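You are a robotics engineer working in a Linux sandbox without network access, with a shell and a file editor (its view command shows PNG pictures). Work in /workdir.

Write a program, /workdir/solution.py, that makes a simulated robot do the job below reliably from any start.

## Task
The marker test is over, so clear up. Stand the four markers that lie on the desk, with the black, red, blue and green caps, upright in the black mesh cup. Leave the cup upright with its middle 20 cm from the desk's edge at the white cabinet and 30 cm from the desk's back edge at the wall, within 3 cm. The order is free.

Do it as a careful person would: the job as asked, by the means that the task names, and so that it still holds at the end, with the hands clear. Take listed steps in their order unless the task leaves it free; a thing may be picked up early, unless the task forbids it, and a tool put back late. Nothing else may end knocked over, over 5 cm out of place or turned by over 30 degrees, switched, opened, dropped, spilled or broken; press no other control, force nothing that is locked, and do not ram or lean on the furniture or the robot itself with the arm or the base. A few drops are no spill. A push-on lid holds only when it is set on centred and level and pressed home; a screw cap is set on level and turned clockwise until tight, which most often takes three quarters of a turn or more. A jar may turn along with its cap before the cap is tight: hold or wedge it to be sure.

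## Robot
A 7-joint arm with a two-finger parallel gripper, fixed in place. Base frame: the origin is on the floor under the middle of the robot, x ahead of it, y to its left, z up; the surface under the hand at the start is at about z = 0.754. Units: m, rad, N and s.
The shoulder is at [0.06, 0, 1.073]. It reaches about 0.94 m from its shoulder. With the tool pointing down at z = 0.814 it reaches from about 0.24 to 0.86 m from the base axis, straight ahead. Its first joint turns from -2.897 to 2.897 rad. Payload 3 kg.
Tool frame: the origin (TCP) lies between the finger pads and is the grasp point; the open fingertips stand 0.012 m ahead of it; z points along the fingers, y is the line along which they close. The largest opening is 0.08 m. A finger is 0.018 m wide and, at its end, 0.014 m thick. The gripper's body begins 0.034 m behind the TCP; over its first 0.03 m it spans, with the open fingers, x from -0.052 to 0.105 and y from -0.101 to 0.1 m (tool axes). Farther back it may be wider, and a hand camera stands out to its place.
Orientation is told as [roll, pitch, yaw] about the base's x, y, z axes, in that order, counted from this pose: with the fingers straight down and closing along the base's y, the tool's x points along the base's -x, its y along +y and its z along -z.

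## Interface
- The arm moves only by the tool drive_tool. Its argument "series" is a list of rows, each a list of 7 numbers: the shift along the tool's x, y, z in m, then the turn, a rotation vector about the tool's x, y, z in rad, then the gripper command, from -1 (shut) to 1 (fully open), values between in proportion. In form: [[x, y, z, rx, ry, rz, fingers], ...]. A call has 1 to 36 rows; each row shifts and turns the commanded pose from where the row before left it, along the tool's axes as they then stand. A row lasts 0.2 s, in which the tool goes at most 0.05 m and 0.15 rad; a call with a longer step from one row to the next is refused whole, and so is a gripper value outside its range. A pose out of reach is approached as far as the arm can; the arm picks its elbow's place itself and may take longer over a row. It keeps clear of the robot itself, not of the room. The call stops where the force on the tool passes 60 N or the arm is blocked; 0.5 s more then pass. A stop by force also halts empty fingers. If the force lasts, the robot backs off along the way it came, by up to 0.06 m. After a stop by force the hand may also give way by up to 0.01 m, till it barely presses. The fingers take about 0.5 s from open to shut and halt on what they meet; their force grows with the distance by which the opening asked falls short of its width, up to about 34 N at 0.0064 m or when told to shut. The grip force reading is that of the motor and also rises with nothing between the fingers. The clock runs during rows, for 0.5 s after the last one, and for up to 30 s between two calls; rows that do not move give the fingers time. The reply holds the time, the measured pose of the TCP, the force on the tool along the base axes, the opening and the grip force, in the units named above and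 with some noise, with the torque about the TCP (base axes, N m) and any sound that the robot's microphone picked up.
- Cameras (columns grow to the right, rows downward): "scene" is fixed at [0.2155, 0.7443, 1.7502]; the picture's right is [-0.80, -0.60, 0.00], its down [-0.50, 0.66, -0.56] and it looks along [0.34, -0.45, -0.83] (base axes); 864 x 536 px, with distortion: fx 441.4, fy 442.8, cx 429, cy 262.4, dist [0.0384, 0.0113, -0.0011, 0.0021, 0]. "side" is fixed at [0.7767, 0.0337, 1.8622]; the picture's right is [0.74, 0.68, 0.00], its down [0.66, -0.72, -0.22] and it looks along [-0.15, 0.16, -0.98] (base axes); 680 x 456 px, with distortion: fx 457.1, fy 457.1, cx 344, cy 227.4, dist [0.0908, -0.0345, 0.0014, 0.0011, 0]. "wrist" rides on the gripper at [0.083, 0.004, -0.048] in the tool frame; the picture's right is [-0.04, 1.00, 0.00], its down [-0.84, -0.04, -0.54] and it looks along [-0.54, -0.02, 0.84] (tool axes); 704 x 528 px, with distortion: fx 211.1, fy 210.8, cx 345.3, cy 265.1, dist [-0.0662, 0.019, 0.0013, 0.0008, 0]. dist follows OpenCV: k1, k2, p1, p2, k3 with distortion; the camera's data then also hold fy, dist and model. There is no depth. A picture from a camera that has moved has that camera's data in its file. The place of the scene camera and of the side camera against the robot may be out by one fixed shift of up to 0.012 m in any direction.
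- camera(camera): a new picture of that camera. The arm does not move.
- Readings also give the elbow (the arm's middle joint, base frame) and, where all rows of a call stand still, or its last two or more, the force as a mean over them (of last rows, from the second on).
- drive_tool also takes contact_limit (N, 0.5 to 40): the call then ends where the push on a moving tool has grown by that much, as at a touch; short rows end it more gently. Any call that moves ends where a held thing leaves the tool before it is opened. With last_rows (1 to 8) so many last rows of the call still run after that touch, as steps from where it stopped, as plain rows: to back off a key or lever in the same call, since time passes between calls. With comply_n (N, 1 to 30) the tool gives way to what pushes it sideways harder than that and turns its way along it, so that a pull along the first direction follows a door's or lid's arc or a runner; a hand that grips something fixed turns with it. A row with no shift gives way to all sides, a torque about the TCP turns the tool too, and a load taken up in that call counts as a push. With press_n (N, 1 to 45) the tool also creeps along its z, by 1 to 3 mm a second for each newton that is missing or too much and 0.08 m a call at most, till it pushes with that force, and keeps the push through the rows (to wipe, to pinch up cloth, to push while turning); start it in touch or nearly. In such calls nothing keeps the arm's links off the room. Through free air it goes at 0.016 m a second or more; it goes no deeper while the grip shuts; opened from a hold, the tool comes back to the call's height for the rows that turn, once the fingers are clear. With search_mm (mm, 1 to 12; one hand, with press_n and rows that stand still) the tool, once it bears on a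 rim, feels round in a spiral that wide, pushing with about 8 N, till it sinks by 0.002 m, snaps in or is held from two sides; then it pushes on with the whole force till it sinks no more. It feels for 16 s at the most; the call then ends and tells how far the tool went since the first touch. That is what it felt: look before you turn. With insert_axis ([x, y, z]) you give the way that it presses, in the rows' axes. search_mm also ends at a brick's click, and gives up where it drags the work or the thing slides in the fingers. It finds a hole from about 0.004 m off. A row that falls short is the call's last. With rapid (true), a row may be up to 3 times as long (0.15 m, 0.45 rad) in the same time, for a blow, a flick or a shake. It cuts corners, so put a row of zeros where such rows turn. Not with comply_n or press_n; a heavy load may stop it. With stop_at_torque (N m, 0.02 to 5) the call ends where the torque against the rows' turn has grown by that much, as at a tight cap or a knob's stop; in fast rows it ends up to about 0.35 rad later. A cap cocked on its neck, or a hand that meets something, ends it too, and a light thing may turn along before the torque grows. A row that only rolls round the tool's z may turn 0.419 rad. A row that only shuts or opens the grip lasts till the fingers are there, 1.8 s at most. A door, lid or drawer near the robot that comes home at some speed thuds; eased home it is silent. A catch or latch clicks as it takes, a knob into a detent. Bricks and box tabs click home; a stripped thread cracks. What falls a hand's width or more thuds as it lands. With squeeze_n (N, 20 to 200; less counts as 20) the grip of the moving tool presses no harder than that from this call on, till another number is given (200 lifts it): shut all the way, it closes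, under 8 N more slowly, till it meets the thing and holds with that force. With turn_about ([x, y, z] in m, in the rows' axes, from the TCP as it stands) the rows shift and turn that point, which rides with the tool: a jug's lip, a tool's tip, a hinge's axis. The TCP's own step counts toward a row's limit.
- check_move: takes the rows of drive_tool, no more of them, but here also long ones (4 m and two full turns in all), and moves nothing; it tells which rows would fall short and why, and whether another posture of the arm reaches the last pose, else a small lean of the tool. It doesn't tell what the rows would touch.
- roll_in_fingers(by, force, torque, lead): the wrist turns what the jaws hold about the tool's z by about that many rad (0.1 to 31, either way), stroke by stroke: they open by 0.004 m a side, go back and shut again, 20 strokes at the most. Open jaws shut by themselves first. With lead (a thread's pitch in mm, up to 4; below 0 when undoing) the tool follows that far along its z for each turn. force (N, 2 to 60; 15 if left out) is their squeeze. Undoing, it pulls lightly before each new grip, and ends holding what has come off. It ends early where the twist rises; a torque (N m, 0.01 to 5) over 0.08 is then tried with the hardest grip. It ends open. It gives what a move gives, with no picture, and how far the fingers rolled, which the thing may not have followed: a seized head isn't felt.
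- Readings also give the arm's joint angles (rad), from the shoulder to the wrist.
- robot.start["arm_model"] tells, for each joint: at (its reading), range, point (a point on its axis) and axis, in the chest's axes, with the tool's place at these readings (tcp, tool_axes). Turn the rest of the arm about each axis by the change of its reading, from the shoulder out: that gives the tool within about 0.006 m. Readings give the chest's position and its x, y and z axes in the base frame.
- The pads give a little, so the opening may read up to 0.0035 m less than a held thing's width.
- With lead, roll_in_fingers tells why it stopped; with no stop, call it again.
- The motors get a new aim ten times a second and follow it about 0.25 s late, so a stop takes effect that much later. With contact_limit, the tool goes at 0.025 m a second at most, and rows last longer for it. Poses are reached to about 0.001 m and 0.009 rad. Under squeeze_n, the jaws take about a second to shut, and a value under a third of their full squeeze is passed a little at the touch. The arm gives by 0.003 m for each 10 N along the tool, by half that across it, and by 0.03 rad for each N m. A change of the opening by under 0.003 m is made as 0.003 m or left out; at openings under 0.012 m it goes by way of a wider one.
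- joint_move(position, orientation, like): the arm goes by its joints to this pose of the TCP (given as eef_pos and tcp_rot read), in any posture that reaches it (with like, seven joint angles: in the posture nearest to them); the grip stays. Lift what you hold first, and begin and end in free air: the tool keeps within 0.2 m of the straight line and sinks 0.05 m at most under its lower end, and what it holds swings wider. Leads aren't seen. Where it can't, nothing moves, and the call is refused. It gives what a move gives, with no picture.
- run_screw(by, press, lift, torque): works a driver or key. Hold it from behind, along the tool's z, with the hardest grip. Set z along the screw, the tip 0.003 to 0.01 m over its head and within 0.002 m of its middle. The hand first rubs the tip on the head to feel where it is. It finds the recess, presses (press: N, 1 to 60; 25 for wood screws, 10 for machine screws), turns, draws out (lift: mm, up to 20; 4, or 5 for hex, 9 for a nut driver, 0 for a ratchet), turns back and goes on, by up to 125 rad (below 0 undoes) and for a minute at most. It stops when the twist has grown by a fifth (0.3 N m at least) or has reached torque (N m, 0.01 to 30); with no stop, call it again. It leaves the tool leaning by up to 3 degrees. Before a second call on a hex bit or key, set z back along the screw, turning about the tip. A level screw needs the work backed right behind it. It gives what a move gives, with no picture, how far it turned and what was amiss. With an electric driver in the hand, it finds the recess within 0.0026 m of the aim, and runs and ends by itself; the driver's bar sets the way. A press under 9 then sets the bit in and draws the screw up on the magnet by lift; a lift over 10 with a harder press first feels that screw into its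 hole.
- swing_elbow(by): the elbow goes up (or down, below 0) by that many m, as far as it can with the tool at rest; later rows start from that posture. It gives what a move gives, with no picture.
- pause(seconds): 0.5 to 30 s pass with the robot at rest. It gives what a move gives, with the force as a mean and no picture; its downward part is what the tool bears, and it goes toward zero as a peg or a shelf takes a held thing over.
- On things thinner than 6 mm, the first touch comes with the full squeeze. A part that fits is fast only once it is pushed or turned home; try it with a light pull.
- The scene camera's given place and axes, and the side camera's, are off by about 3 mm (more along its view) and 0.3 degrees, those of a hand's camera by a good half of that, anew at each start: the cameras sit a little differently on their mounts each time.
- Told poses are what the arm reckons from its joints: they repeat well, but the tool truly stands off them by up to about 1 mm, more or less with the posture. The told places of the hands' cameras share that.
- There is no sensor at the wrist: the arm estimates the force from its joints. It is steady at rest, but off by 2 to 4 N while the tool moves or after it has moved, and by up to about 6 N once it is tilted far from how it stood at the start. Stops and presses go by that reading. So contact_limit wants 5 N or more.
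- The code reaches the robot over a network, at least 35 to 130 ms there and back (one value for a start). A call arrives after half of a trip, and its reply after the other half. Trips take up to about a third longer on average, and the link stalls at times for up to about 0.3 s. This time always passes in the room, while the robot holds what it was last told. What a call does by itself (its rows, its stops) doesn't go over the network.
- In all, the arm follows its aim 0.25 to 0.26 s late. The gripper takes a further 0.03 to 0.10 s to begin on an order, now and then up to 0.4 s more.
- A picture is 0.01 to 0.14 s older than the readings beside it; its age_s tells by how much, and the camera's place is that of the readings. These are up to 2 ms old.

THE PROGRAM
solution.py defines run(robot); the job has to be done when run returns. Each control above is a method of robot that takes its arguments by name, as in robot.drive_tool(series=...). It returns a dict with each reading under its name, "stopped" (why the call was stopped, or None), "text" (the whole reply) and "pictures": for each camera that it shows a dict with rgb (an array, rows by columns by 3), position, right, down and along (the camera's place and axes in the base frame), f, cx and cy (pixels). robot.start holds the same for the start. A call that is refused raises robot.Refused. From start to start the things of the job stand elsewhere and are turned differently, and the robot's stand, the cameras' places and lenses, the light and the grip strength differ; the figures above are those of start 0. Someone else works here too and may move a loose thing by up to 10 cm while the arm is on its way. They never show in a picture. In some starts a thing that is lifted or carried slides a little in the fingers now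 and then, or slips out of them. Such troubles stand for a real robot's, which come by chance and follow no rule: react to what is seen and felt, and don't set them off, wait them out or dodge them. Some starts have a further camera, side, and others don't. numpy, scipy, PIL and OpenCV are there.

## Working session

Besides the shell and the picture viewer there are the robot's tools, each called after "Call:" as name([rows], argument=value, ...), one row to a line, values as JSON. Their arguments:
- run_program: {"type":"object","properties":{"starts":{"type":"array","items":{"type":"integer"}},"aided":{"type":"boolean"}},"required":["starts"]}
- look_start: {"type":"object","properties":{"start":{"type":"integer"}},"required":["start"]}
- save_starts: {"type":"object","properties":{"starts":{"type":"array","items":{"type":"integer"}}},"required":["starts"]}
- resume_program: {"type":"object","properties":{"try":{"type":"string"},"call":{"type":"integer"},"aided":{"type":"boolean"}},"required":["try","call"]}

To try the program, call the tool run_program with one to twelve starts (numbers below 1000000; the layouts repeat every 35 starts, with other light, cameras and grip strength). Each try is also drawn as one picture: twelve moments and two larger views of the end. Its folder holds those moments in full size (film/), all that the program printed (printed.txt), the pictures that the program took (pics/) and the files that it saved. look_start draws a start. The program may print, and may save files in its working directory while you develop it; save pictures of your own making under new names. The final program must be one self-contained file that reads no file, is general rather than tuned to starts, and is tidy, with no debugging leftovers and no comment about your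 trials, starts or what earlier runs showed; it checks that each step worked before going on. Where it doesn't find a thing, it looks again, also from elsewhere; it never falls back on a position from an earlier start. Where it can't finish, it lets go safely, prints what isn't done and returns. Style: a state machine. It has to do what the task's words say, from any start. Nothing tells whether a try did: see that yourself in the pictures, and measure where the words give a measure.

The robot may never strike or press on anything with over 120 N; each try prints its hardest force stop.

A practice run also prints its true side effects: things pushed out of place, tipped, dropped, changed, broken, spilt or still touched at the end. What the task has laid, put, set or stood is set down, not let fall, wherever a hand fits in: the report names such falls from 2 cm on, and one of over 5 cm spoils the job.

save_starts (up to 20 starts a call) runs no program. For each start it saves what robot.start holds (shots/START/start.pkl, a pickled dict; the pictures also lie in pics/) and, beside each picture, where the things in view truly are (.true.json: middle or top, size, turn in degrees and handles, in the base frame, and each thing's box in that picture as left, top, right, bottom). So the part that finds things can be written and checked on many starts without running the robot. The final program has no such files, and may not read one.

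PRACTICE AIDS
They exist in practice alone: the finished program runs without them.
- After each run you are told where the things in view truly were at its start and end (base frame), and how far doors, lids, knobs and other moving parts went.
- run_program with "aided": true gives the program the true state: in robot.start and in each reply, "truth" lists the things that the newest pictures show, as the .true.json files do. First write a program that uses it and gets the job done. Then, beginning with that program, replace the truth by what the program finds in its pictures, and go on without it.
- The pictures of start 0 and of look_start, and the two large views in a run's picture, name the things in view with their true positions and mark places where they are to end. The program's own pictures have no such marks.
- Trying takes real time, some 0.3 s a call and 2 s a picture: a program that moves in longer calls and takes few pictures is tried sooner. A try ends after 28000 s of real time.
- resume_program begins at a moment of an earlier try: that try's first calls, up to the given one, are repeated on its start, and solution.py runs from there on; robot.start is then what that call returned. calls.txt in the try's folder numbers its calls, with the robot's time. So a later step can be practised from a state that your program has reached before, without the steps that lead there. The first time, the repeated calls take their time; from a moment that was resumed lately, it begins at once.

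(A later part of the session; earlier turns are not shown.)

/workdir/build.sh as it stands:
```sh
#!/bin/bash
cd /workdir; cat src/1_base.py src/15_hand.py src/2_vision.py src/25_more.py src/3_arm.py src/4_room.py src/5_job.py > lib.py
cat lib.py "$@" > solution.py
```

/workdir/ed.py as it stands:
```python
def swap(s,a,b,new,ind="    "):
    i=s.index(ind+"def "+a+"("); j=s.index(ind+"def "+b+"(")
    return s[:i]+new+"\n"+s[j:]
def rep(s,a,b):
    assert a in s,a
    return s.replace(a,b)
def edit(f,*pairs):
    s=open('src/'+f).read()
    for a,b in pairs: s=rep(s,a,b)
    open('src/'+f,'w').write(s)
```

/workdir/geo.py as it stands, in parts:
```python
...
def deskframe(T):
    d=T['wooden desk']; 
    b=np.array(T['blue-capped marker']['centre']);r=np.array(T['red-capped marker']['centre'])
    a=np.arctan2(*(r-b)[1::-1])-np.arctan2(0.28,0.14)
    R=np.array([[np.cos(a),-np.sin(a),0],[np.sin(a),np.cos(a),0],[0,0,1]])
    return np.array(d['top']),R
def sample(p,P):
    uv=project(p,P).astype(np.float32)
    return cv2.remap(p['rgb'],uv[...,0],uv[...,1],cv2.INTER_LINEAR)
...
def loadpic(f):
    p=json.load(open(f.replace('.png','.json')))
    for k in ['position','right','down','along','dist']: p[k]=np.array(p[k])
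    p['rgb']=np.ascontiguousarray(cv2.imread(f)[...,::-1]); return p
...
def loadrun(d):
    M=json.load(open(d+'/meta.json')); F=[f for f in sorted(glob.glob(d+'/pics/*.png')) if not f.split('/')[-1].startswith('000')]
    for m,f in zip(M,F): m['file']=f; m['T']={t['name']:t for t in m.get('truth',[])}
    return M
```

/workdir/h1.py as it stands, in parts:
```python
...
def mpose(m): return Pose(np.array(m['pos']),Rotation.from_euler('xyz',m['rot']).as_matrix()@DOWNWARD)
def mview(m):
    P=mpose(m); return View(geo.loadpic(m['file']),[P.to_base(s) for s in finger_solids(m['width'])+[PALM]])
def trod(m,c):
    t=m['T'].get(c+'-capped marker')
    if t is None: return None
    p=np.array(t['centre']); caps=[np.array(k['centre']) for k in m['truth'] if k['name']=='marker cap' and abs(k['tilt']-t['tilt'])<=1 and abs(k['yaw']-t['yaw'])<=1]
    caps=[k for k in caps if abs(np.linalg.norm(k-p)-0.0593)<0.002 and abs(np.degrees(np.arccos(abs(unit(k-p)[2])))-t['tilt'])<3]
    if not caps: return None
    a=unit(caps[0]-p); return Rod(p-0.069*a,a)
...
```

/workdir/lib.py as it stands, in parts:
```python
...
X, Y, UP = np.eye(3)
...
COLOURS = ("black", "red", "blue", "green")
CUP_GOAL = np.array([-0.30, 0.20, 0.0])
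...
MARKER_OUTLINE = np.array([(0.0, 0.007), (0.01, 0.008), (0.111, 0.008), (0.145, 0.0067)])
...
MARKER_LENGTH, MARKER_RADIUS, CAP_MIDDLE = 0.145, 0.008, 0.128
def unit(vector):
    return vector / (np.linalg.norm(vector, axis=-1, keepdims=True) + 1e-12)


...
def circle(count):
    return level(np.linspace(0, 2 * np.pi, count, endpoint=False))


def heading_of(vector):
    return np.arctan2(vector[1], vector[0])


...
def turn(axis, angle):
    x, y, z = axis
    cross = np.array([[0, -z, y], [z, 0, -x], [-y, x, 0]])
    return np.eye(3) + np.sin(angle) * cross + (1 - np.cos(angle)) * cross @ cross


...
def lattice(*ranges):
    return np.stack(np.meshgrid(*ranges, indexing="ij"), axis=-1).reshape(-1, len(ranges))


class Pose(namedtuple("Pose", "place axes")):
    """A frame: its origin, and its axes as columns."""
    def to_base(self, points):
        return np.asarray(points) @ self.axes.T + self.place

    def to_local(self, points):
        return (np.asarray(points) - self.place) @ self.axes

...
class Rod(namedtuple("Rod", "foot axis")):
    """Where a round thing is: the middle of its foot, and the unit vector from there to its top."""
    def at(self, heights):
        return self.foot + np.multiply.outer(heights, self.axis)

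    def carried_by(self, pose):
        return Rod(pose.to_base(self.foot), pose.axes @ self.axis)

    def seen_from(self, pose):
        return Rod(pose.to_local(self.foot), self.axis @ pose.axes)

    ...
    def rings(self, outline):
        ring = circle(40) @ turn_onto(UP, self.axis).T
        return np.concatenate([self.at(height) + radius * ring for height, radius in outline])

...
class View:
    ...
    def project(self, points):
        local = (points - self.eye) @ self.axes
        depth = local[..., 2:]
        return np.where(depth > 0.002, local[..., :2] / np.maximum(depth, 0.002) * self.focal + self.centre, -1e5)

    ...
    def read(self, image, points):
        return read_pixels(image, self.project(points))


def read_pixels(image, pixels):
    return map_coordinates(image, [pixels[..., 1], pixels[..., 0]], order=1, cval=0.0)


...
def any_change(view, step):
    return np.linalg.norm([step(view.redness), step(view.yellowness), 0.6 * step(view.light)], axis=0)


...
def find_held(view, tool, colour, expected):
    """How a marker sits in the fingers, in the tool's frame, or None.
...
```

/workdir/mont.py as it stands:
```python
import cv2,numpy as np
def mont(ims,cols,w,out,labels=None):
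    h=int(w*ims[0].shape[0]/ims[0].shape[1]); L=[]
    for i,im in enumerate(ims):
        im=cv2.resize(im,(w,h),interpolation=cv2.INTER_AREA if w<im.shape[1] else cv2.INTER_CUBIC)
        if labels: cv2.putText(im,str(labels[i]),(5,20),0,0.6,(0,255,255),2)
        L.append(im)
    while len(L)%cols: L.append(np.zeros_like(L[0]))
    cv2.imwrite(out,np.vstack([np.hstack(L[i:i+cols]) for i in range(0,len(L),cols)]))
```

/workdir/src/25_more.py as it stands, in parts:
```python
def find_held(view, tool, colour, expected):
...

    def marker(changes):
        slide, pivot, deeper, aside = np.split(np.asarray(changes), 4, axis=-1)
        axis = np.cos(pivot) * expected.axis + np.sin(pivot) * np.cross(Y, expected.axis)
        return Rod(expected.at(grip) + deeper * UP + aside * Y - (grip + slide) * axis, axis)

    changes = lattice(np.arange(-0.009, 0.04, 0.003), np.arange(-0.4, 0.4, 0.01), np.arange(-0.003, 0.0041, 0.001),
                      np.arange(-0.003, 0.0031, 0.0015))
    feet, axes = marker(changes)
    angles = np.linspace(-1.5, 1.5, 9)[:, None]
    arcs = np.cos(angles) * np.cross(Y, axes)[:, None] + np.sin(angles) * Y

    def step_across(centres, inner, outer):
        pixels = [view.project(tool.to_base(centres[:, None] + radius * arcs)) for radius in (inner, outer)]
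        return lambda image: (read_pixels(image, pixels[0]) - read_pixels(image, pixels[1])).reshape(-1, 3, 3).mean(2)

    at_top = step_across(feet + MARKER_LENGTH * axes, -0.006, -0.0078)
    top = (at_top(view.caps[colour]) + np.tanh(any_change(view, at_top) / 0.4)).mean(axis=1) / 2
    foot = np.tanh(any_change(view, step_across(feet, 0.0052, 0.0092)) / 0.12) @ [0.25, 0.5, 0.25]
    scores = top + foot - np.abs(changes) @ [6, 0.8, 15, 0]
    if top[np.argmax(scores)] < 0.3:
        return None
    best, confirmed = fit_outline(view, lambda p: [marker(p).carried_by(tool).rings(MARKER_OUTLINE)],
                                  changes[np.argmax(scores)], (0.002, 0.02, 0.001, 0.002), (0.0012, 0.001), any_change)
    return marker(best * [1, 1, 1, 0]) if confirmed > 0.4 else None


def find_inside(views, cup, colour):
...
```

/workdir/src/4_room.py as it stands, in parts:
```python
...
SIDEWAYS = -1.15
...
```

```bash
cd /workdir && cat > g2.py <<'E'
from h1 import *
np.set_printoptions(precision=2,suppress=True,linewidth=220)
off=np.arange(-0.03,0.0301,0.001)
for d in sorted(sum([glob.glob('runs/'+a+'*') for a in sys.argv[1:]],[])):
    M=geo.loadrun(d); T={}
    for m in M:
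        for k,v in m['T'].items(): T.setdefault(k,v)
    o,R=geo.deskframe(T); D=Pose(o+R@[.29,-.42,0],R); E=Pose(*map(np.array,M[-1]['desk']))
    m=[m for m in M if m['cam']=='wrist'][0]; v=mview(m); out=[]
    for P in (lattice(off,np.arange(0.1,0.7,0.01),[0]).reshape(len(off),-1,3), lattice(np.arange(-0.6,-0.1,0.01),-off,[0]).reshape(-1,len(off),3).transpose(1,0,2)):
        P=D.to_base(P); ok=v.read(v.visible,P).min(axis=0)>0.99
        for im in (v.wood,v.yellowness,np.exp(-v.yellowness+v.light)-np.exp(v.light)):
            pr=np.median(v.read(im,P)[:,ok],axis=1); mid=(pr[:6].mean()+pr[-12:].mean())/2
            out.append(off[np.argmin(abs(pr-mid))]*1000)
    print(d[5:],'goal err',((D.to_local(E.to_base(CUP_GOAL))-CUP_GOAL)*1000)[:2],np.array(out), v.focal[0].round())
E
python g2.py 013 008; python - <<'E'
import sys; sys.argv=['x']
from h1 import *
import mont
ims=[]
for d in ('runs/013_start55','runs/013_start60','runs/013_start61'):
    M=geo.loadrun(d); T={}
    for m in M:
        for k,v in m['T'].items(): T.setdefault(k,v)
    o,R=geo.deskframe(T); D=Pose(o+R@[.29,-.42,0],R)
    for m in ([m for m in M if m['cam']=='wrist'][0],[m for m in M if m['tag'].startswith('take_cup')][0]):
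        p=geo.loadpic(m['file']); G=D.to_base(lattice(np.arange(0.06,-0.09,-0.0005),np.arange(0.45,0.15,-0.0005),[0]).reshape(300,-1,3))
        im=geo.sample(p,G)[...,::-1].copy(); im[120,::6]=(0,0,255); ims.append(im)
mont.mont(ims,2,600,'v/a.png')
E
```

```text
008_start10 goal err [-6.25 -1.4 ] [-6. -5. -2.  2.  1.  2.] 248.0
008_start11 goal err [-7.44 -0.11] [-7. -6. -2.  0.  0.  1.] 254.0
008_start13 goal err [-2.11 -0.15] [-2. -1.  2.  0. -1.  0.] 235.0
008_start3 goal err [-9.93  0.04] [-7. -7. -4.  0. -1.  0.] 226.0
008_start7 goal err [-10.48  -1.64] [-9. -9. -6.  2.  2.  5.] 241.0
008_start9 goal err [-7.13 -1.86] [-7. -7. -4.  2.  1.  3.] 236.0
013_start50 goal err [-8.43 -0.49] [-8. -7. -4.  1.  1.  2.] 241.0
013_start51 goal err [-7.17 -2.36] [-7. -6. -3.  3.  3.  4.] 230.0
013_start52 goal err [-3.73 -3.91] [-3. -3. -1.  4.  4.  4.] 307.0
013_start54 goal err [-5.52 -5.3 ] [-4. -4. -2.  4.  3.  4.] 351.0
013_start55 goal err [-12.26   1.34] [-11.  -9.  -6.  -1.  -1.   0.] 307.0
013_start56 goal err [-4.61 -1.75] [-4. -4. -1.  2.  2.  3.] 254.0
013_start57 goal err [-7.91 -5.77] [-7. -7. -3.  6.  6.  6.] 225.0
013_start59 goal err [-7.05 -0.03] [-6. -6. -4.  0.  0.  1.] 263.0
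013_start60 goal err [-1.95 -2.63] [-1. -1.  2.  2.  2.  2.] 257.0
013_start61 goal err [-9.45 -3.27] [-8. -8. -4.  4.  4.  4.] 244.0
013_start62 goal err [-5.09 -4.75] [-5. -4. -2.  4.  4.  7.] 254.0
013_start90 goal err [-9.91  2.7 ] [-10.  -8.  -5.  -3.  -2.  -1.] 324.0
```

View /workdir/v/a.png

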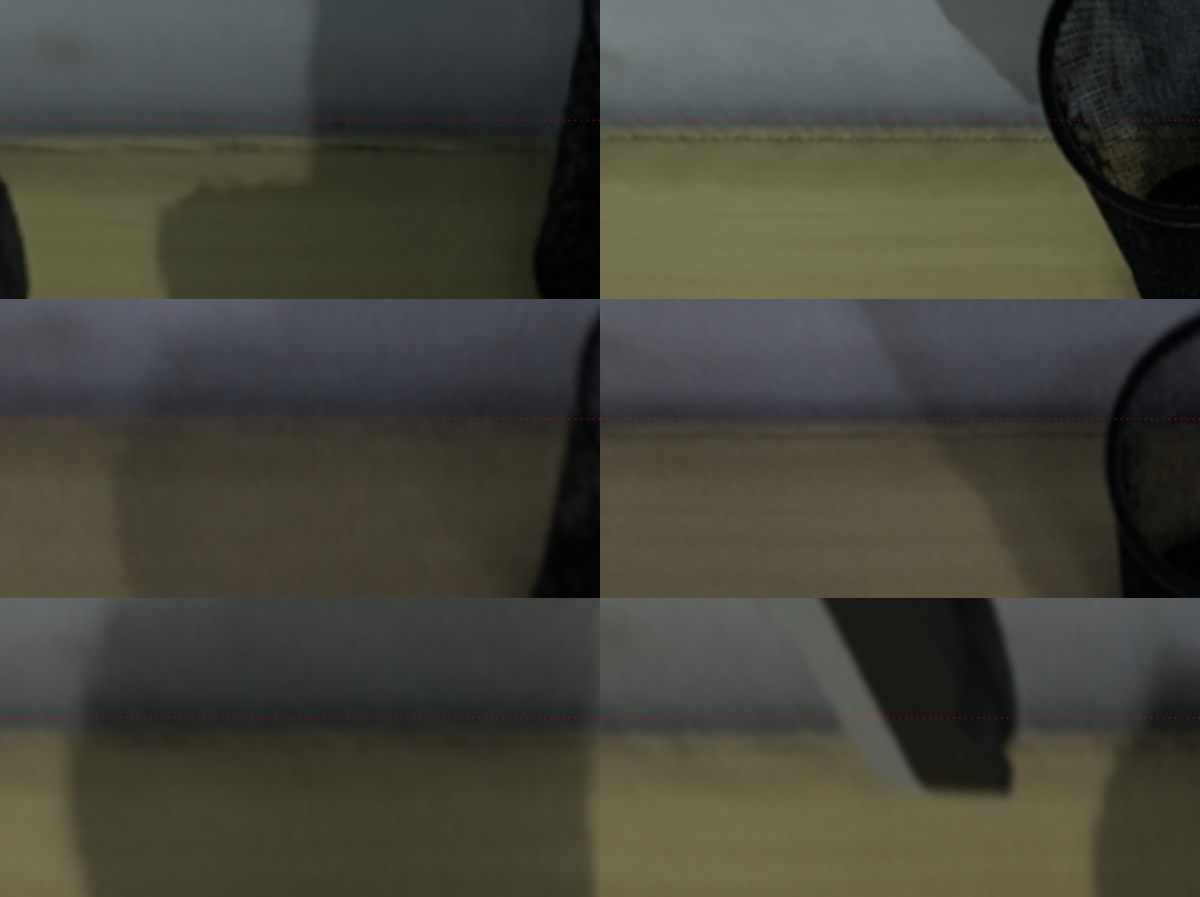

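```bash
cd /workdir && sed -e 's/ q \[[^]]*\]//; s/the force on the tool changed.*/touch/' runs/013_start56/log.txt | awk '/STATE release_marker green/{p=1} /STATE take_cup black/{exit} p' | grep -v "joint\|find_marker" | cut -c1-190 | head -75
```

```text
STATE release_marker green cup [0.6682 0.1013 0.7602] cpu 7.2
  82 drive 127.6 [0.6504, 0.0898, 0.8771] F [0.9, -3.5, 2.5] w 0.015 20.7 {'contact_limit': 6} 
  83 drive 128.9 [0.6504, 0.0898, 0.8771] F [1.0, -3.4, 2.7] w 0.0196 0.0  
  84 drive 130.2 [0.6504, 0.0898, 0.8771] F [0.9, -3.4, 2.7] w 0.0226 0.1  
  85 drive 133.8 [0.651, 0.0899, 0.9662] F [-1.8, -3.9, 1.6] w 0.0226 0.1  
STATE inspect_cup green cup [0.6682 0.1013 0.7602] cpu 7.2
  86 drive 135.0 [0.6511, 0.0898, 0.9661] F [-1.8, -4.0, 1.6] w 0.08 0.1  
  88 PIC wrist [('green', [0.655, 0.083, 0.833], 0)]
  90 PIC wrist []
  93 PIC wrist []
     find_cup [] [0.667  0.1031 0.7602] 
     find_cup [] [0.6675 0.1018 0.7602] 
     find_cup [] [0.6679 0.1022 0.7602] 
     find_inside ['blue'] [0.6915 0.1044 0.7642] [0. 0. 1.] 
     find_inside ['green'] [0.6555 0.0824 0.7642] [0. 0. 1.] 
STATE choose green cup [0.6675 0.1024 0.7602] cpu 8.1
STATE take_marker black cup [0.6675 0.1024 0.7602] cpu 8.1
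  94 drive 144.6 [0.5511, 0.1783, 0.9305] F [0.8, -3.0, 0.0] w 0.0401 0.1  
  97 PIC wrist []
  99 PIC wrist []
  100 drive 153.6 [0.4226, 0.3612, 0.7754] F [1.7, -2.2, 3.0] w 0.037 0.0 {'contact_limit': 6} 
  101 drive 155.7 [0.4226, 0.3612, 0.7756] F [1.6, -2.1, 3.5] w 0.015 20.9 {'squeeze_n': 22} 
  102 drive 157.4 [0.4223, 0.3609, 0.8201] F [-0.8, -0.2, -0.9] w 0.015 20.8  
STATE bring_marker black cup [0.6675 0.1024 0.7602] cpu 8.8
  106 PIC wrist [('black', [0.572, 0.246, 0.912], 1)]
     find_held ['black'] [-0.0961  0.      0.0077] [ 1.      0.     -0.0099] 
     find_cup [] [0.6683 0.1012 0.7602] 
STATE lower_marker black cup [0.6683 0.1012 0.7602] cpu 9.3
  108 PIC wrist [('black', [0.682, 0.118, 1.006], 13)]
     find_held ['black'] [-0.0981  0.      0.0065] [ 0.9994  0.     -0.0337] 
  109 drive 167.7 [0.6773, 0.1266, 1.0336] F [-0.9, -3.5, 1.8] w 0.0148 19.8  
  110 drive 170.3 [0.6771, 0.1264, 1.0035] F [-0.4, -3.9, 1.2] w 0.0148 20.4 {'contact_limit': 6} stopped in row 10: touch
  111 drive 171.2 [0.6771, 0.1266, 1.0073] F [0.8, -5.1, -0.2] w 0.0148 19.7  
  112 drive 172.4 [0.6773, 0.1267, 1.0034] F [0.2, -4.2, 1.9] w 0.0148 20.1 {'contact_limit': 6} stopped in row 3: touch
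  113 drive 173.8 [0.6766, 0.1258, 1.033] F [-1.4, -4.8, 0.1] w 0.0148 20.3  
STATE bring_marker black cup [0.6683 0.1012 0.7602] cpu 10.2
  115 PIC wrist [('black', [0.574, 0.243, 0.913], 0)]
     find_held ['black'] [-0.0955  0.     -0.0002] [0.9994 0.     0.0358] 
     find_cup [] [0.6685 0.1013 0.7602] 
STATE lower_marker black cup [0.6685 0.1013 0.7602] cpu 10.7
  117 PIC wrist [('black', [0.676, 0.112, 1.006], 17)]
     find_held ['black'] [-0.0961  0.      0.0007] [ 0.9999  0.     -0.0168] 
  118 drive 180.3 [0.6688, 0.1225, 1.0314] F [-0.8, -4.9, 0.6] w 0.0148 20.6  
  119 drive 182.8 [0.6689, 0.1218, 1.0026] F [-1.8, -5.0, 1.9] w 0.0148 20.2 {'contact_limit': 6} stopped in row 10: touch
  120 drive 183.6 [0.6691, 0.1219, 1.0065] F [-0.5, -5.4, 0.9] w 0.0148 20.1  
  121 drive 184.9 [0.6693, 0.1216, 1.002] F [-1.2, -4.6, 1.2] w 0.0148 19.7 {'contact_limit': 6} stopped in row 3: touch
  122 drive 186.1 [0.6692, 0.1227, 1.0317] F [-0.7, -5.2, 0.2] w 0.0148 19.9  
STATE bring_marker black cup [0.6685 0.1013 0.7602] cpu 11.5
  124 PIC wrist [('black', [0.576, 0.243, 0.911], 4)]
     find_held ['black'] [-0.0939  0.     -0.0012] [0.9996 0.     0.0275] 
     find_cup [] [0.6683 0.101  0.7602] 
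STATE lower_marker black cup [0.6683 0.101  0.7602] cpu 12.1
  126 PIC wrist [('black', [0.667, 0.109, 1.004], 20)]
     find_held ['black'] [-0.0975  0.      0.0067] [ 0.9981  0.     -0.0609] 
  127 drive 193.0 [0.6569, 0.1237, 1.0329] F [-0.5, -3.8, -0.4] w 0.0146 19.4  
  128 drive 200.8 [0.6565, 0.1242, 0.8884] F [-0.1, -4.9, 1.8] w 0.0146 19.3 {'contact_limit': 6} 
  129 drive 204.4 [0.6559, 0.1244, 1.0317] F [-0.8, -4.5, -0.7] w 0.0146 19.3  
STATE bring_marker black cup [0.6683 0.101  0.7602] cpu 12.9
  131 PIC wrist [('black', [0.576, 0.241, 0.908], 3)]
     find_held ['black'] [-0.1002  0.      0.0015] [ 0.9998  0.     -0.0214] 
     find_cup [] [0.6686 0.1011 0.7602] 
STATE lower_marker black cup [0.6686 0.1011 0.7602] cpu 13.4
  133 PIC wrist [('black', [0.668, 0.096, 1.007], 17)]
     find_held ['black'] [-0.0998  0.     -0.0009] [ 1.      0.     -0.0052] 
  134 drive 210.9 [0.6583, 0.1105, 1.0347] F [-1.7, -4.9, 0.2] w 0.0146 19.3  
  135 drive 218.6 [0.6579, 0.1111, 0.895] F [0.3, -3.9, 1.3] w 0.0146 19.2 {'contact_limit': 6} 
  136 drive 222.0 [0.6575, 0.1113, 1.0336] F [0.0, -4.9, -0.7] w 0.0146 19.3  
STATE bring_marker black cup [0.6686 0.1011 0.7602] cpu 14.3
  138 PIC wrist [('black', [0.577, 0.239, 0.906], 3)]
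     find_held ['black'] [-0.1    0.     0.002] [ 0.9997  0.     -0.0259] 
     find_cup [] [0.6681 0.1013 0.7602] 
STATE lower_marker black cup [0.6681 0.1013 0.7602] cpu 14.8
  140 PIC wrist [('black', [0.658, 0.095, 1.005], 17)]
     find_held ['black'] [-0.1004  0.     -0.002 ] [1.     0.     0.0016] 
  141 drive 228.6 [0.648, 0.1108, 1.0358] F [-1.7, -4.0, -1.3] w 0.0146 19.6  
```

```bash
cd /workdir && cat > k1.py <<'E'
from h1 import *
import pickle,mont
from multiprocessing import Pool
def cases(pre):
    C=[]
    for d in sorted(sum([glob.glob('runs/'+a+'*') for a in pre],[])):
        try: M=geo.loadrun(d)
        except Exception: continue
        for m in M:
            if not m['held'] or m['width']<0.011: continue
            c=m['tag'].split(':')[1]; t=trod(m,c)
            if t is None: continue
            C.append((m,c,t.seen_from(mpose(m))))
    return C
NOM=np.array([np.cos(.26),0,-np.sin(.26)]); NOM=Rod(np.array([0,0,0.007])-0.098*NOM,NOM)
def do(a):
    m,c,t=a; r=find_held(mview(m),mpose(m),c,NOM)
    return r
def draw(m,rods):
    p=geo.loadpic(m['file']); im=cv2.convertScaleAbs(p['rgb'][...,::-1],alpha=1.8); P=mpose(m)
    for r,col in rods:
        if r is None: continue
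        for h,rad in MARKER_OUTLINE[[0,2,3]]:
            for u in geo.project(p,r.carried_by(P).rings([(h,rad)]))[::2]: cv2.circle(im,tuple(u.astype(int)),1,col,-1)
    return im[:,202:502]
if __name__=='__main__':
    C=cases(sys.argv[1:])
    with Pool(2) as p: R=p.map(do,C)
    E=np.array([np.nan if r is None else np.degrees(np.arctan2(r.axis[2],r.axis[0])-np.arctan2(t.axis[2],t.axis[0])) for r,(m,c,t) in zip(R,C)])
    print(len(E),'none',np.isnan(E).sum(),np.nanpercentile(E,[0,5,50,95,100]))
    bad=[i for i in range(len(E)) if not abs(E[i])<3]
    for i in bad: print(C[i][0]['file'][5:],C[i][0]['tag'],E[i].round(1))
    if bad: mont.mont([draw(C[i][0],[(C[i][2],(0,255,0)),(R[i],(0,0,255))]) for i in bad[::len(bad)//10+1]],5,300,'v/a.png')
E
export OMP_NUM_THREADS=1 OPENBLAS_NUM_THREADS=1; time python k1.py 008 010 012 013
```

```text
339 none 0 [-1.4  0.   1.1  5.  27.7]
010_start14/pics/131_wrist.png bring_marker:black 3.1
013_start56/pics/130_wrist.png bring_marker:black 13.9
013_start56/pics/143_wrist.png lower_marker:black 3.9
013_start56/pics/151_wrist.png bring_marker:black 23.3
013_start56/pics/153_wrist.png lower_marker:black 4.3
013_start56/pics/159_wrist.png bring_marker:black 20.9
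013_start56/pics/161_wrist.png lower_marker:black 4.9
013_start56/pics/167_wrist.png bring_marker:black 22.9
013_start56/pics/169_wrist.png lower_marker:black 3.2
013_start56/pics/175_wrist.png bring_marker:black 22.3
013_start56/pics/177_wrist.png lower_marker:black 8.9
013_start56/pics/183_wrist.png bring_marker:black 20.5
013_start56/pics/185_wrist.png lower_marker:black 6.0
013_start56/pics/189_wrist.png lower_marker:black 8.0
013_start56/pics/243_wrist.png bring_marker:red 16.1
013_start56/pics/251_wrist.png bring_marker:red 17.5
013_start56/pics/261_wrist.png bring_marker:red 18.8
013_start56/pics/271_wrist.png bring_marker:red 19.6
013_start56/pics/273_wrist.png lower_marker:red 4.3
013_start56/pics/280_wrist.png bring_marker:red 14.1
013_start56/pics/289_wrist.png bring_marker:red 14.4
013_start56/pics/292_wrist.png lower_marker:red 4.9
013_start56/pics/300_wrist.png bring_marker:red 15.1
013_start56/pics/319_wrist.png bring_marker:red 27.7
real	1m13.974s
user	2m16.169s
sys	0m5.659s
```

View /workdir/v/a.png

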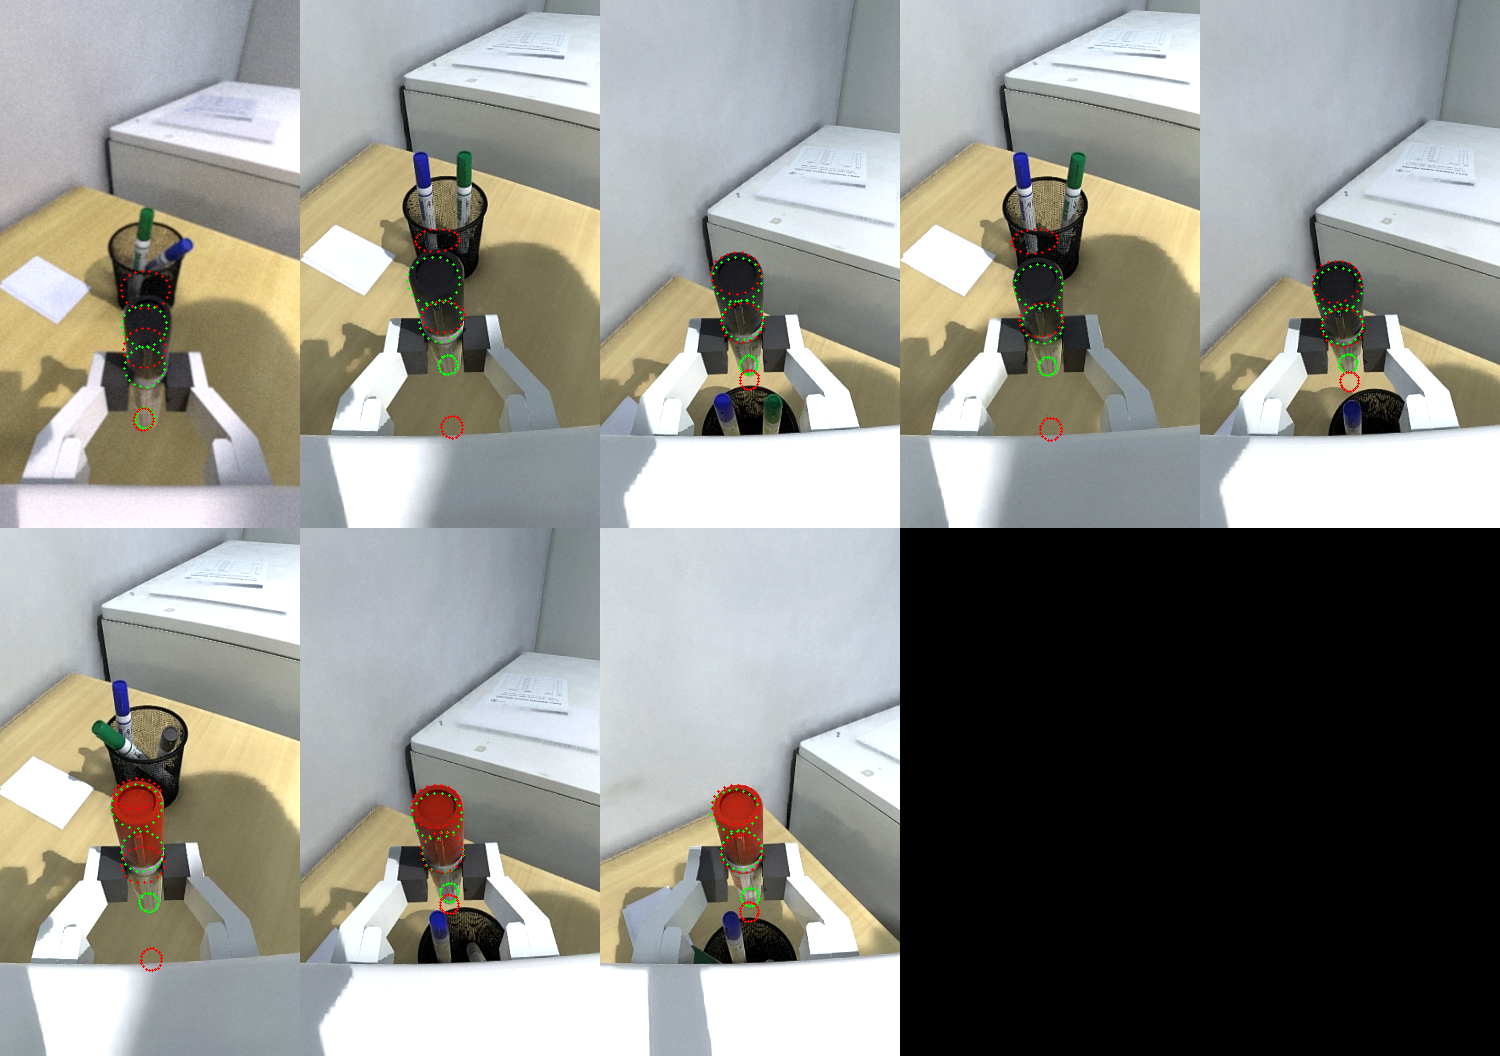

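```bash
cd /workdir && python - <<'E'
from ed import *
s=open('src/25_more.py').read()
i=s.index('    feet, axes = marker(changes)'); j=s.index('    if top[np.argmax(scores)] < 0.3:')
s=s[:i]+'''    feet, axes = marker(changes)

    def step_across(heights, angles, inner, outer):
        """How a picture changes across the surface, at three groups of three places."""
        heights, angles = (np.broadcast_to(values, 9)[:, None] for values in (heights, angles))
        centres = feet[:, None] + heights * axes[:, None]
        outwards = np.cos(angles) * np.cross(Y, axes)[:, None] + np.sin(angles) * Y
        inside, outside = (view.project(tool.to_base(centres + radius * outwards)) for radius in (inner, outer))
        shown = read_pixels(view.visible, outside)
        return lambda image: (shown * (read_pixels(image, inside) - read_pixels(image, outside))).reshape(-1, 3, 3).mean(2)

    arc = np.linspace(-1.5, 1.5, 9)
    at_top = step_across(MARKER_LENGTH, arc + np.pi, 0.006, 0.0078)
    top = (at_top(view.caps[colour]) + np.tanh(any_change(view, at_top) / 0.4)).mean(axis=1) / 2
    foot = np.tanh(any_change(view, step_across(0, arc, 0.0052, 0.0092)) / 0.12) @ [0.25, 0.5, 0.25]
    sides = np.mean([np.tanh(any_change(view, step_across(np.linspace(0.003, 0.025, 9), side, 0.005, 0.011)) / 0.1)
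                     for side in (-np.pi / 2, np.pi / 2)], axis=(0, 2))
    scores = top + np.sqrt(foot * sides) - np.abs(changes) @ [6, 0.8, 15, 0]
'''+s[j:]
open('src/25_more.py','w').write(s)
s=open('k1.py').read()
s=s.replace("r=find_held(mview(m),mpose(m),c,NOM)","rng=np.random.default_rng(m['n']); p=rng.uniform(-1,1)*float(os.environ.get('P',0)); ax=turn(Y,p)@NOM.axis; r=find_held(mview(m),mpose(m),c,Rod(np.array([0,0,0.007])-(0.098-0.04*abs(p)*rng.random())*ax,ax))").replace('import pickle,mont','import pickle,mont,os')
open('k1.py','w').write(s)
E
./build.sh src/dev.py; export OMP_NUM_THREADS=1 OPENBLAS_NUM_THREADS=1; python k1.py 008 010 012 013;  P=0.25 python k1.py 008 010 012 013
```

```text
339 none 0 [-1.   0.3  1.4  6.7 13.8]
008_start10/pics/063_wrist.png stand_marker:green 3.0
008_start11/pics/165_wrist.png stand_marker:red 3.3
008_start11/pics/168_wrist.png stand_marker:red 5.2
008_start13/pics/136_wrist.png stand_marker:black 4.3
008_start13/pics/139_wrist.png stand_marker:black 7.0
008_start13/pics/172_wrist.png stand_marker:red 11.8
008_start13/pics/175_wrist.png stand_marker:red 4.8
008_start3/pics/174_wrist.png stand_marker:red 5.0
008_start3/pics/177_wrist.png stand_marker:red 3.7
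008_start7/pics/179_wrist.png stand_marker:red 4.2
008_start7/pics/188_wrist.png stand_marker:red 6.6
008_start7/pics/191_wrist.png stand_marker:red 5.8
008_start9/pics/058_wrist.png stand_marker:green 3.4
010_start12/pics/099_wrist.png lower_marker:green 3.3
010_start12/pics/176_wrist.png lower_marker:red 3.1
010_start14/pics/057_wrist.png lower_marker:blue 4.0
010_start14/pics/134_wrist.png lower_marker:black 4.0
010_start14/pics/171_wrist.png lower_marker:red 3.5
012_start1/pics/135_wrist.png lower_marker:black 4.5
013_start50/pics/056_wrist.png lower_marker:blue 3.3
013_start50/pics/091_wrist.png lower_marker:green 13.8
013_start50/pics/095_wrist.png lower_marker:green 11.1
013_start50/pics/132_wrist.png lower_marker:black 3.9
013_start50/pics/162_wrist.png lower_marker:red 6.2
013_start50/pics/166_wrist.png lower_marker:red 8.0
013_start51/pics/130_wrist.png lower_marker:black 3.5
013_start55/pics/065_wrist.png lower_marker:blue 4.0
013_start55/pics/134_wrist.png lower_marker:black 6.1
013_start55/pics/138_wrist.png lower_marker:black 3.2
013_start55/pics/202_wrist.png lower_marker:red 7.6
013_start55/pics/205_wrist.png lower_marker:red 3.1
013_start56/pics/132_wrist.png lower_marker:black 3.8
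013_start56/pics/143_wrist.png lower_marker:black 4.0
013_start56/pics/153_wrist.png lower_marker:black 7.5
013_start56/pics/161_wrist.png lower_marker:black 12.4
013_start56/pics/169_wrist.png lower_marker:black 8.9
013_start56/pics/177_wrist.png lower_marker:black 10.9
013_start56/pics/185_wrist.png lower_marker:black 13.3
013_start56/pics/189_wrist.png lower_marker:black 8.2
013_start56/pics/253_wrist.png lower_marker:red 12.3
013_start56/pics/263_wrist.png lower_marker:red 6.7
013_start56/pics/273_wrist.png lower_marker:red 7.1
013_start56/pics/284_wrist.png lower_marker:red 5.1
013_start56/pics/292_wrist.png lower_marker:red 9.3
013_start56/pics/306_wrist.png lower_marker:red 12.0
013_start56/pics/319_wrist.png bring_marker:red 11.8
013_start56/pics/430_wrist.png lower_marker:red 3.3
013_start57/pics/168_wrist.png lower_marker:black 5.2
013_start57/pics/172_wrist.png lower_marker:black 4.5
013_start60/pics/063_wrist.png lower_marker:blue 5.3
013_start60/pics/068_wrist.png lower_marker:blue 5.7
013_start60/pics/168_wrist.png lower_marker:red 3.3
013_start60/pics/172_wrist.png lower_marker:red 3.4
013_start61/pics/097_wrist.png lower_marker:green 3.4
013_start90/pics/135_wrist.png lower_marker:black 3.2
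013_start90/pics/139_wrist.png lower_marker:black 4.6
013_start90/pics/203_wrist.png lower_marker:red 4.5
013_start90/pics/206_wrist.png lower_marker:red 3.6
339 none 0 [-6.   0.2  1.4 10.5 15.6]
008_start10/pics/133_wrist.png stand_marker:black 10.1
008_start10/pics/136_wrist.png stand_marker:black 10.2
008_start11/pics/133_wrist.png stand_marker:black 8.3
008_start11/pics/165_wrist.png stand_marker:red 3.5
008_start11/pics/168_wrist.png stand_marker:red 10.8
008_start13/pics/136_wrist.png stand_marker:black 11.7
008_start13/pics/139_wrist.png stand_marker:black 8.5
008_start13/pics/172_wrist.png stand_marker:red 5.6
008_start13/pics/175_wrist.png stand_marker:red 6.2
008_start3/pics/065_wrist.png stand_marker:green 6.2
008_start3/pics/103_wrist.png stand_marker:blue 9.0
008_start3/pics/139_wrist.png stand_marker:black 9.2
008_start3/pics/174_wrist.png stand_marker:red 3.5
008_start3/pics/177_wrist.png stand_marker:red 8.5
008_start7/pics/179_wrist.png stand_marker:red 10.4
008_start7/pics/186_wrist.png bring_marker:red -6.0
008_start7/pics/191_wrist.png stand_marker:red 6.7
008_start9/pics/058_wrist.png stand_marker:green 3.2
008_start9/pics/134_wrist.png stand_marker:black 9.8
008_start9/pics/136_wrist.png stand_marker:black 10.0
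010_start12/pics/099_wrist.png lower_marker:green 4.2
010_start12/pics/180_wrist.png lower_marker:red 8.3
010_start14/pics/096_wrist.png lower_marker:green 3.2
010_start14/pics/134_wrist.png lower_marker:black 3.4
010_start14/pics/171_wrist.png lower_marker:red 4.4
010_start18/pics/151_wrist.png lower_marker:black 8.8
010_start18/pics/155_wrist.png lower_marker:black 6.0
010_start18/pics/216_wrist.png lower_marker:red 10.1
012_start1/pics/135_wrist.png lower_marker:black 4.3
012_start20/pics/137_wrist.png lower_marker:black 10.2
012_start9/pics/194_wrist.png lower_marker:black 11.3
013_start50/pics/054_wrist.png bring_marker:blue 13.0
013_start50/pics/060_wrist.png lower_marker:blue 3.6
013_start50/pics/091_wrist.png lower_marker:green 13.6
013_start50/pics/095_wrist.png lower_marker:green 11.5
013_start50/pics/132_wrist.png lower_marker:black 3.8
013_start50/pics/162_wrist.png lower_marker:red 10.3
013_start50/pics/166_wrist.png lower_marker:red 7.7
013_start51/pics/163_wrist.png lower_marker:red 10.1
013_start52/pics/136_wrist.png lower_marker:black 11.3
013_start52/pics/169_wrist.png lower_marker:red 13.0
013_start55/pics/065_wrist.png lower_marker:blue 4.4
013_start55/pics/134_wrist.png lower_marker:black 8.9
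013_start55/pics/202_wrist.png lower_marker:red 8.3
013_start55/pics/205_wrist.png lower_marker:red 9.3
013_start56/pics/132_wrist.png lower_marker:black 3.8
013_start56/pics/143_wrist.png lower_marker:black 3.9
013_start56/pics/153_wrist.png lower_marker:black 15.1
013_start56/pics/161_wrist.png lower_marker:black 12.8
013_start56/pics/169_wrist.png lower_marker:black 8.7
013_start56/pics/177_wrist.png lower_marker:black 10.5
013_start56/pics/185_wrist.png lower_marker:black 13.9
013_start56/pics/189_wrist.png lower_marker:black 15.6
013_start56/pics/253_wrist.png lower_marker:red 12.1
013_start56/pics/263_wrist.png lower_marker:red 7.1
013_start56/pics/273_wrist.png lower_marker:red 7.0
013_start56/pics/284_wrist.png lower_marker:red 10.8
013_start56/pics/289_wrist.png bring_marker:red -4.6
013_start56/pics/292_wrist.png lower_marker:red 8.8
013_start56/pics/306_wrist.png lower_marker:red 11.9
013_start56/pics/430_wrist.png lower_marker:red 3.4
013_start57/pics/103_wrist.png lower_marker:blue 3.1
013_start57/pics/134_wrist.png lower_marker:green 6.9
013_start57/pics/168_wrist.png lower_marker:black 4.9
013_start57/pics/172_wrist.png lower_marker:black 4.4
013_start60/pics/063_wrist.png lower_marker:blue 5.4
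013_start60/pics/168_wrist.png lower_marker:red 3.2
013_start61/pics/097_wrist.png lower_marker:green 3.2
013_start61/pics/161_wrist.png lower_marker:red 3.1
013_start62/pics/136_wrist.png lower_marker:black 14.1
013_start62/pics/169_wrist.png lower_marker:red 13.7
013_start90/pics/135_wrist.png lower_marker:black 9.5
013_start90/pics/139_wrist.png lower_marker:black 4.5
013_start90/pics/206_wrist.png lower_marker:red 8.9
```

```bash
cd /workdir && python - <<'E'
s=open('k1.py').read()
s=s.replace("if not m['held'] or m['width']<0.011: continue","if not m['held'] or m['width']<0.011 or not m['tag'].startswith(os.environ.get('ST','bring')): continue")
s=s.replace("for i in bad: print","print('grip err',np.nanpercentile([np.nan if r is None else 1000*(t.foot@t.axis-r.foot@r.axis) for r,(m,c,t) in zip(R,C)],[0,5,50,95,100]),'foot z err',np.nanpercentile([np.nan if r is None else 1000*(r.foot-t.foot)@np.cross(t.axis,Y) for r,(m,c,t) in zip(R,C)],[0,5,50,95,100]))\n    for i in bad[:8]: print")
s=s.replace("def cases(pre):","if 'OUT' in os.environ: MARKER_OUTLINE[:]=eval(os.environ['OUT'])\ndef cases(pre):")
open('k1.py','w').write(s)
E
python - <<'E'
import geo
M=geo.loadrun('runs/013_start56')
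print([t for t in M[3]['truth'] if 'marker' in t['name']][3:5])
E
export OMP_NUM_THREADS=1 OPENBLAS_NUM_THREADS=1; OUT="[(0,0.007),(0.01,0.008),(0.111,0.008),(0.145,0.0073)]" python k1.py 008 010 012 013; OUT="[(0,0.0078),(0.01,0.008),(0.111,0.008),(0.145,0.0073)]" python k1.py 008 010 012 013;  P=0.25 python k1.py 008 010 012 013
```

```text
[{'name': 'green-capped marker', 'centre': [0.485, 0.264, 0.768], 'size': [0.016, 0.016, 0.138], 'yaw': -88.0, 'tilt': 90, 'foot_top_z': [0.76, 0.776]}, {'name': 'marker cap', 'centre': [0.426, 0.262, 0.769], 'size': [0.016, 0.017, 0.034], 'yaw': -88.0, 'tilt': 90, 'foot_top_z': [0.76, 0.777]}]
121 none 0 [-0.7  0.6  1.5  2.5 11.7]
grip err [-11.4  -7.7   0.3   4.2   8.4] foot z err [-25.3  -4.9  -1.6   0.8   2.5]
013_start56/pics/319_wrist.png bring_marker:red 11.7
121 none 0 [-0.8  0.2  1.3  2.1 11.8]
grip err [-11.3  -7.5   0.3   4.    8.5] foot z err [-25.5  -4.   -0.8   1.5   2.6]
013_start56/pics/319_wrist.png bring_marker:red 11.8
121 none 0 [-6.  -0.1  1.   2.1 13. ]
grip err [-13.4  -8.5  -2.6   0.9   4.6] foot z err [-27.   -4.9  -1.9   0.7  14.2]
008_start7/pics/186_wrist.png bring_marker:red -6.0
013_start50/pics/054_wrist.png bring_marker:blue 13.0
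013_start56/pics/289_wrist.png bring_marker:red -4.6
```

View /workdir/v/a.png

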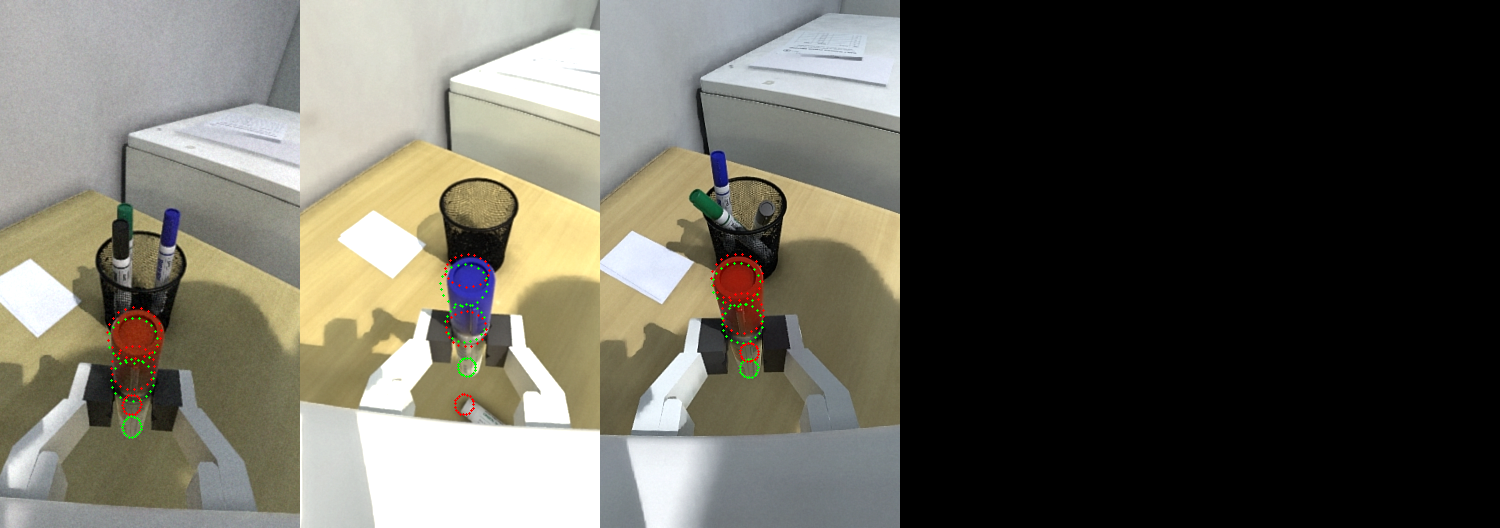

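```bash
cd /workdir && sed -i 's/return marker(best \* \[1, 1, 1, 0\]) if/return marker(best) if/' src/25_more.py && ./build.sh src/dev.py && cat > k2.py <<'E'
import os; os.environ['ST']=''
from k1 import *
def tip(v,P,r): return unit(P.to_base(r.at(MARKER_LENGTH)-0.0067*np.cross(Y,r.axis))-v.eye)@P.axes
def do2(G):
    m,c,t=G[0]; v=mview(m); P=mpose(m); r=find_held(v,P,c,NOM); a=tip(v,P,r); ta=tip(v,P,t); out=[]
    for m2,c,t2 in G[1:]:
        v=mview(m2); P=mpose(m2); r2=find_held(v,P,c,r)
        out.append((m2['file'][5:],c,np.nan if r2 is None else np.linalg.norm(tip(v,P,r2)-a),np.linalg.norm(tip(v,P,t2)-ta)))
    return out
if __name__=='__main__':
    G=[]
    for k in cases(sys.argv[1:]):
        if k[0]['tag'].startswith('bring'): G.append([k])
        elif G and G[-1][0][1]==k[1]: G[-1].append(k)
    with Pool(2) as p: R=sum(p.map(do2,G),[])
    for c in COLOURS: print(c,np.nanpercentile([1000*r[2] for r in R if r[1]==c],[50,75,90,95,100]))
    for r in [r for r in R if not r[2]<0.015][:16]: print(r[:2],np.array(r[2:])*1000)
E
export OMP_NUM_THREADS=1 OPENBLAS_NUM_THREADS=1; python k2.py 008 012 013;  sed -e 's/ q \[[^]]*\]//; s/the force on the tool changed.*/touch/' runs/013_start52/log.txt | awk '/STATE bring_marker red/{p=1} /STATE release_marker red/{exit} p' | grep -v "joint\|find_marker" | cut -c1-160 | head -14
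```

```text
black [18.7 29.7 46.8 61.6 80. ]
red [10.6 12.8 15.4 16.8 22.4]
blue [12.6 14.4 17.5 18.4 26.4]
green [12.  14.5 16.8 17.8 22.7]
('008_start10/pics/063_wrist.png', 'green') [15.2  3.2]
('008_start10/pics/133_wrist.png', 'black') [19.5 21.9]
('008_start10/pics/136_wrist.png', 'black') [21.9  7.6]
('008_start11/pics/130_wrist.png', 'black') [21.6 15.3]
('008_start11/pics/133_wrist.png', 'black') [24.2 10.1]
('008_start13/pics/136_wrist.png', 'black') [35.3 17. ]
('008_start13/pics/139_wrist.png', 'black') [48.2  9.6]
('008_start3/pics/106_wrist.png', 'blue') [16.2 11.7]
('008_start3/pics/139_wrist.png', 'black') [19.  12.5]
('008_start3/pics/142_wrist.png', 'black') [29.9 20.7]
('008_start7/pics/143_wrist.png', 'black') [46.2 15.5]
('008_start7/pics/146_wrist.png', 'black') [64.2  7.8]
('008_start7/pics/188_wrist.png', 'red') [18.2 21.2]
('008_start7/pics/191_wrist.png', 'red') [22.4 17.5]
('008_start9/pics/058_wrist.png', 'green') [18.   2.7]
('008_start9/pics/097_wrist.png', 'blue') [17.5 12.7]
STATE bring_marker red cup [0.6922 0.0628 0.7496] cpu 12.9
  140 PIC wrist [('red-c', [0.606, 0.212, 0.897], 0)]
     find_held ['red'] [-0.094   0.      0.0312] [ 0.9672  0.     -0.254 ] 
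     find_cup [] [0.6936 0.0596 0.7496] 
STATE lower_marker red cup [0.6936 0.0596 0.7496] cpu 13.5
  142 PIC wrist [('red-c', [0.67, 0.058, 0.991], 0)]
     find_held ['red'] [-0.0948  0.      0.0301] [ 0.9699  0.     -0.2436] 
  143 drive 217.3 [0.6661, 0.0651, 1.0239] F [1.1, 1.7, -2.6] w 0.015 17.8  
  144 drive 219.6 [0.6665, 0.0648, 0.9954] F [2.9, 3.1, -1.9] w 0.015 17.1 {'contact_limit': 6} stopped in row 9: touch
  145 drive 220.4 [0.6666, 0.0647, 0.9993] F [1.0, 1.6, -2.8] w 0.015 17.6  
  146 drive 221.6 [0.6671, 0.0647, 0.9956] F [1.5, 3.4, 0.5] w 0.015 16.9 {'contact_limit': 6} stopped in row 3: touch
  147 drive 222.8 [0.6661, 0.065, 1.0233] F [1.7, 2.6, -3.3] w 0.015 17.8  
STATE bring_marker red cup [0.6936 0.0596 0.7496] cpu 14.3
  149 PIC wrist [('red-c', [0.609, 0.208, 0.898], 1)]
```

```bash
cd /workdir && cat > g3.py <<'E'
from h1 import *
A={}
for d in sorted(sum([glob.glob('runs/'+a+'*') for a in sys.argv[1:]],[])):
    M=geo.loadrun(d); T={}; order=[]
    for m in M:
        T.update(m['T']); st,c=m['tag'].split(':')
        if st=='bring_marker' and c not in order: order.append(c)
    if len(order)<4 or any(T[c+'-capped marker']['tilt'] for c in COLOURS): continue
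    cup=np.array(T['mesh pen cup']['centre']); R=turn(UP,heading_of(cup-[0.06,0,0])+SIDEWAYS)
    for i,c in enumerate(order): A.setdefault(i,[]).append(((T[c+'-capped marker']['centre']-cup)@R)[:2]*1000)
for i,v in A.items(): v=np.array(v); print(i,len(v),'mean',v.mean(0),'sd',v.std(0),'min',v.min(0),'max',v.max(0),'rmax',np.hypot(*v.T).max().round(1))
E
python g3.py 008 013
```

```text
0 17 mean [12.7 21.2] sd [2.4 1.9] min [ 6.6 17.8] max [16.4 25.1] rmax 29.1
1 17 mean [ 12.7 -21. ] sd [2.7 1.7] min [  8.2 -24.1] max [ 19.  -17.6] rmax 27.7
2 17 mean [-10.1  20.6] sd [4.  1.8] min [-18.8  17.3] max [-3.1 25.6] rmax 27.2
3 17 mean [-10.2 -19.3] sd [3.5 3.5] min [-19.6 -24.2] max [-5.5 -9. ] rmax 27.0
```

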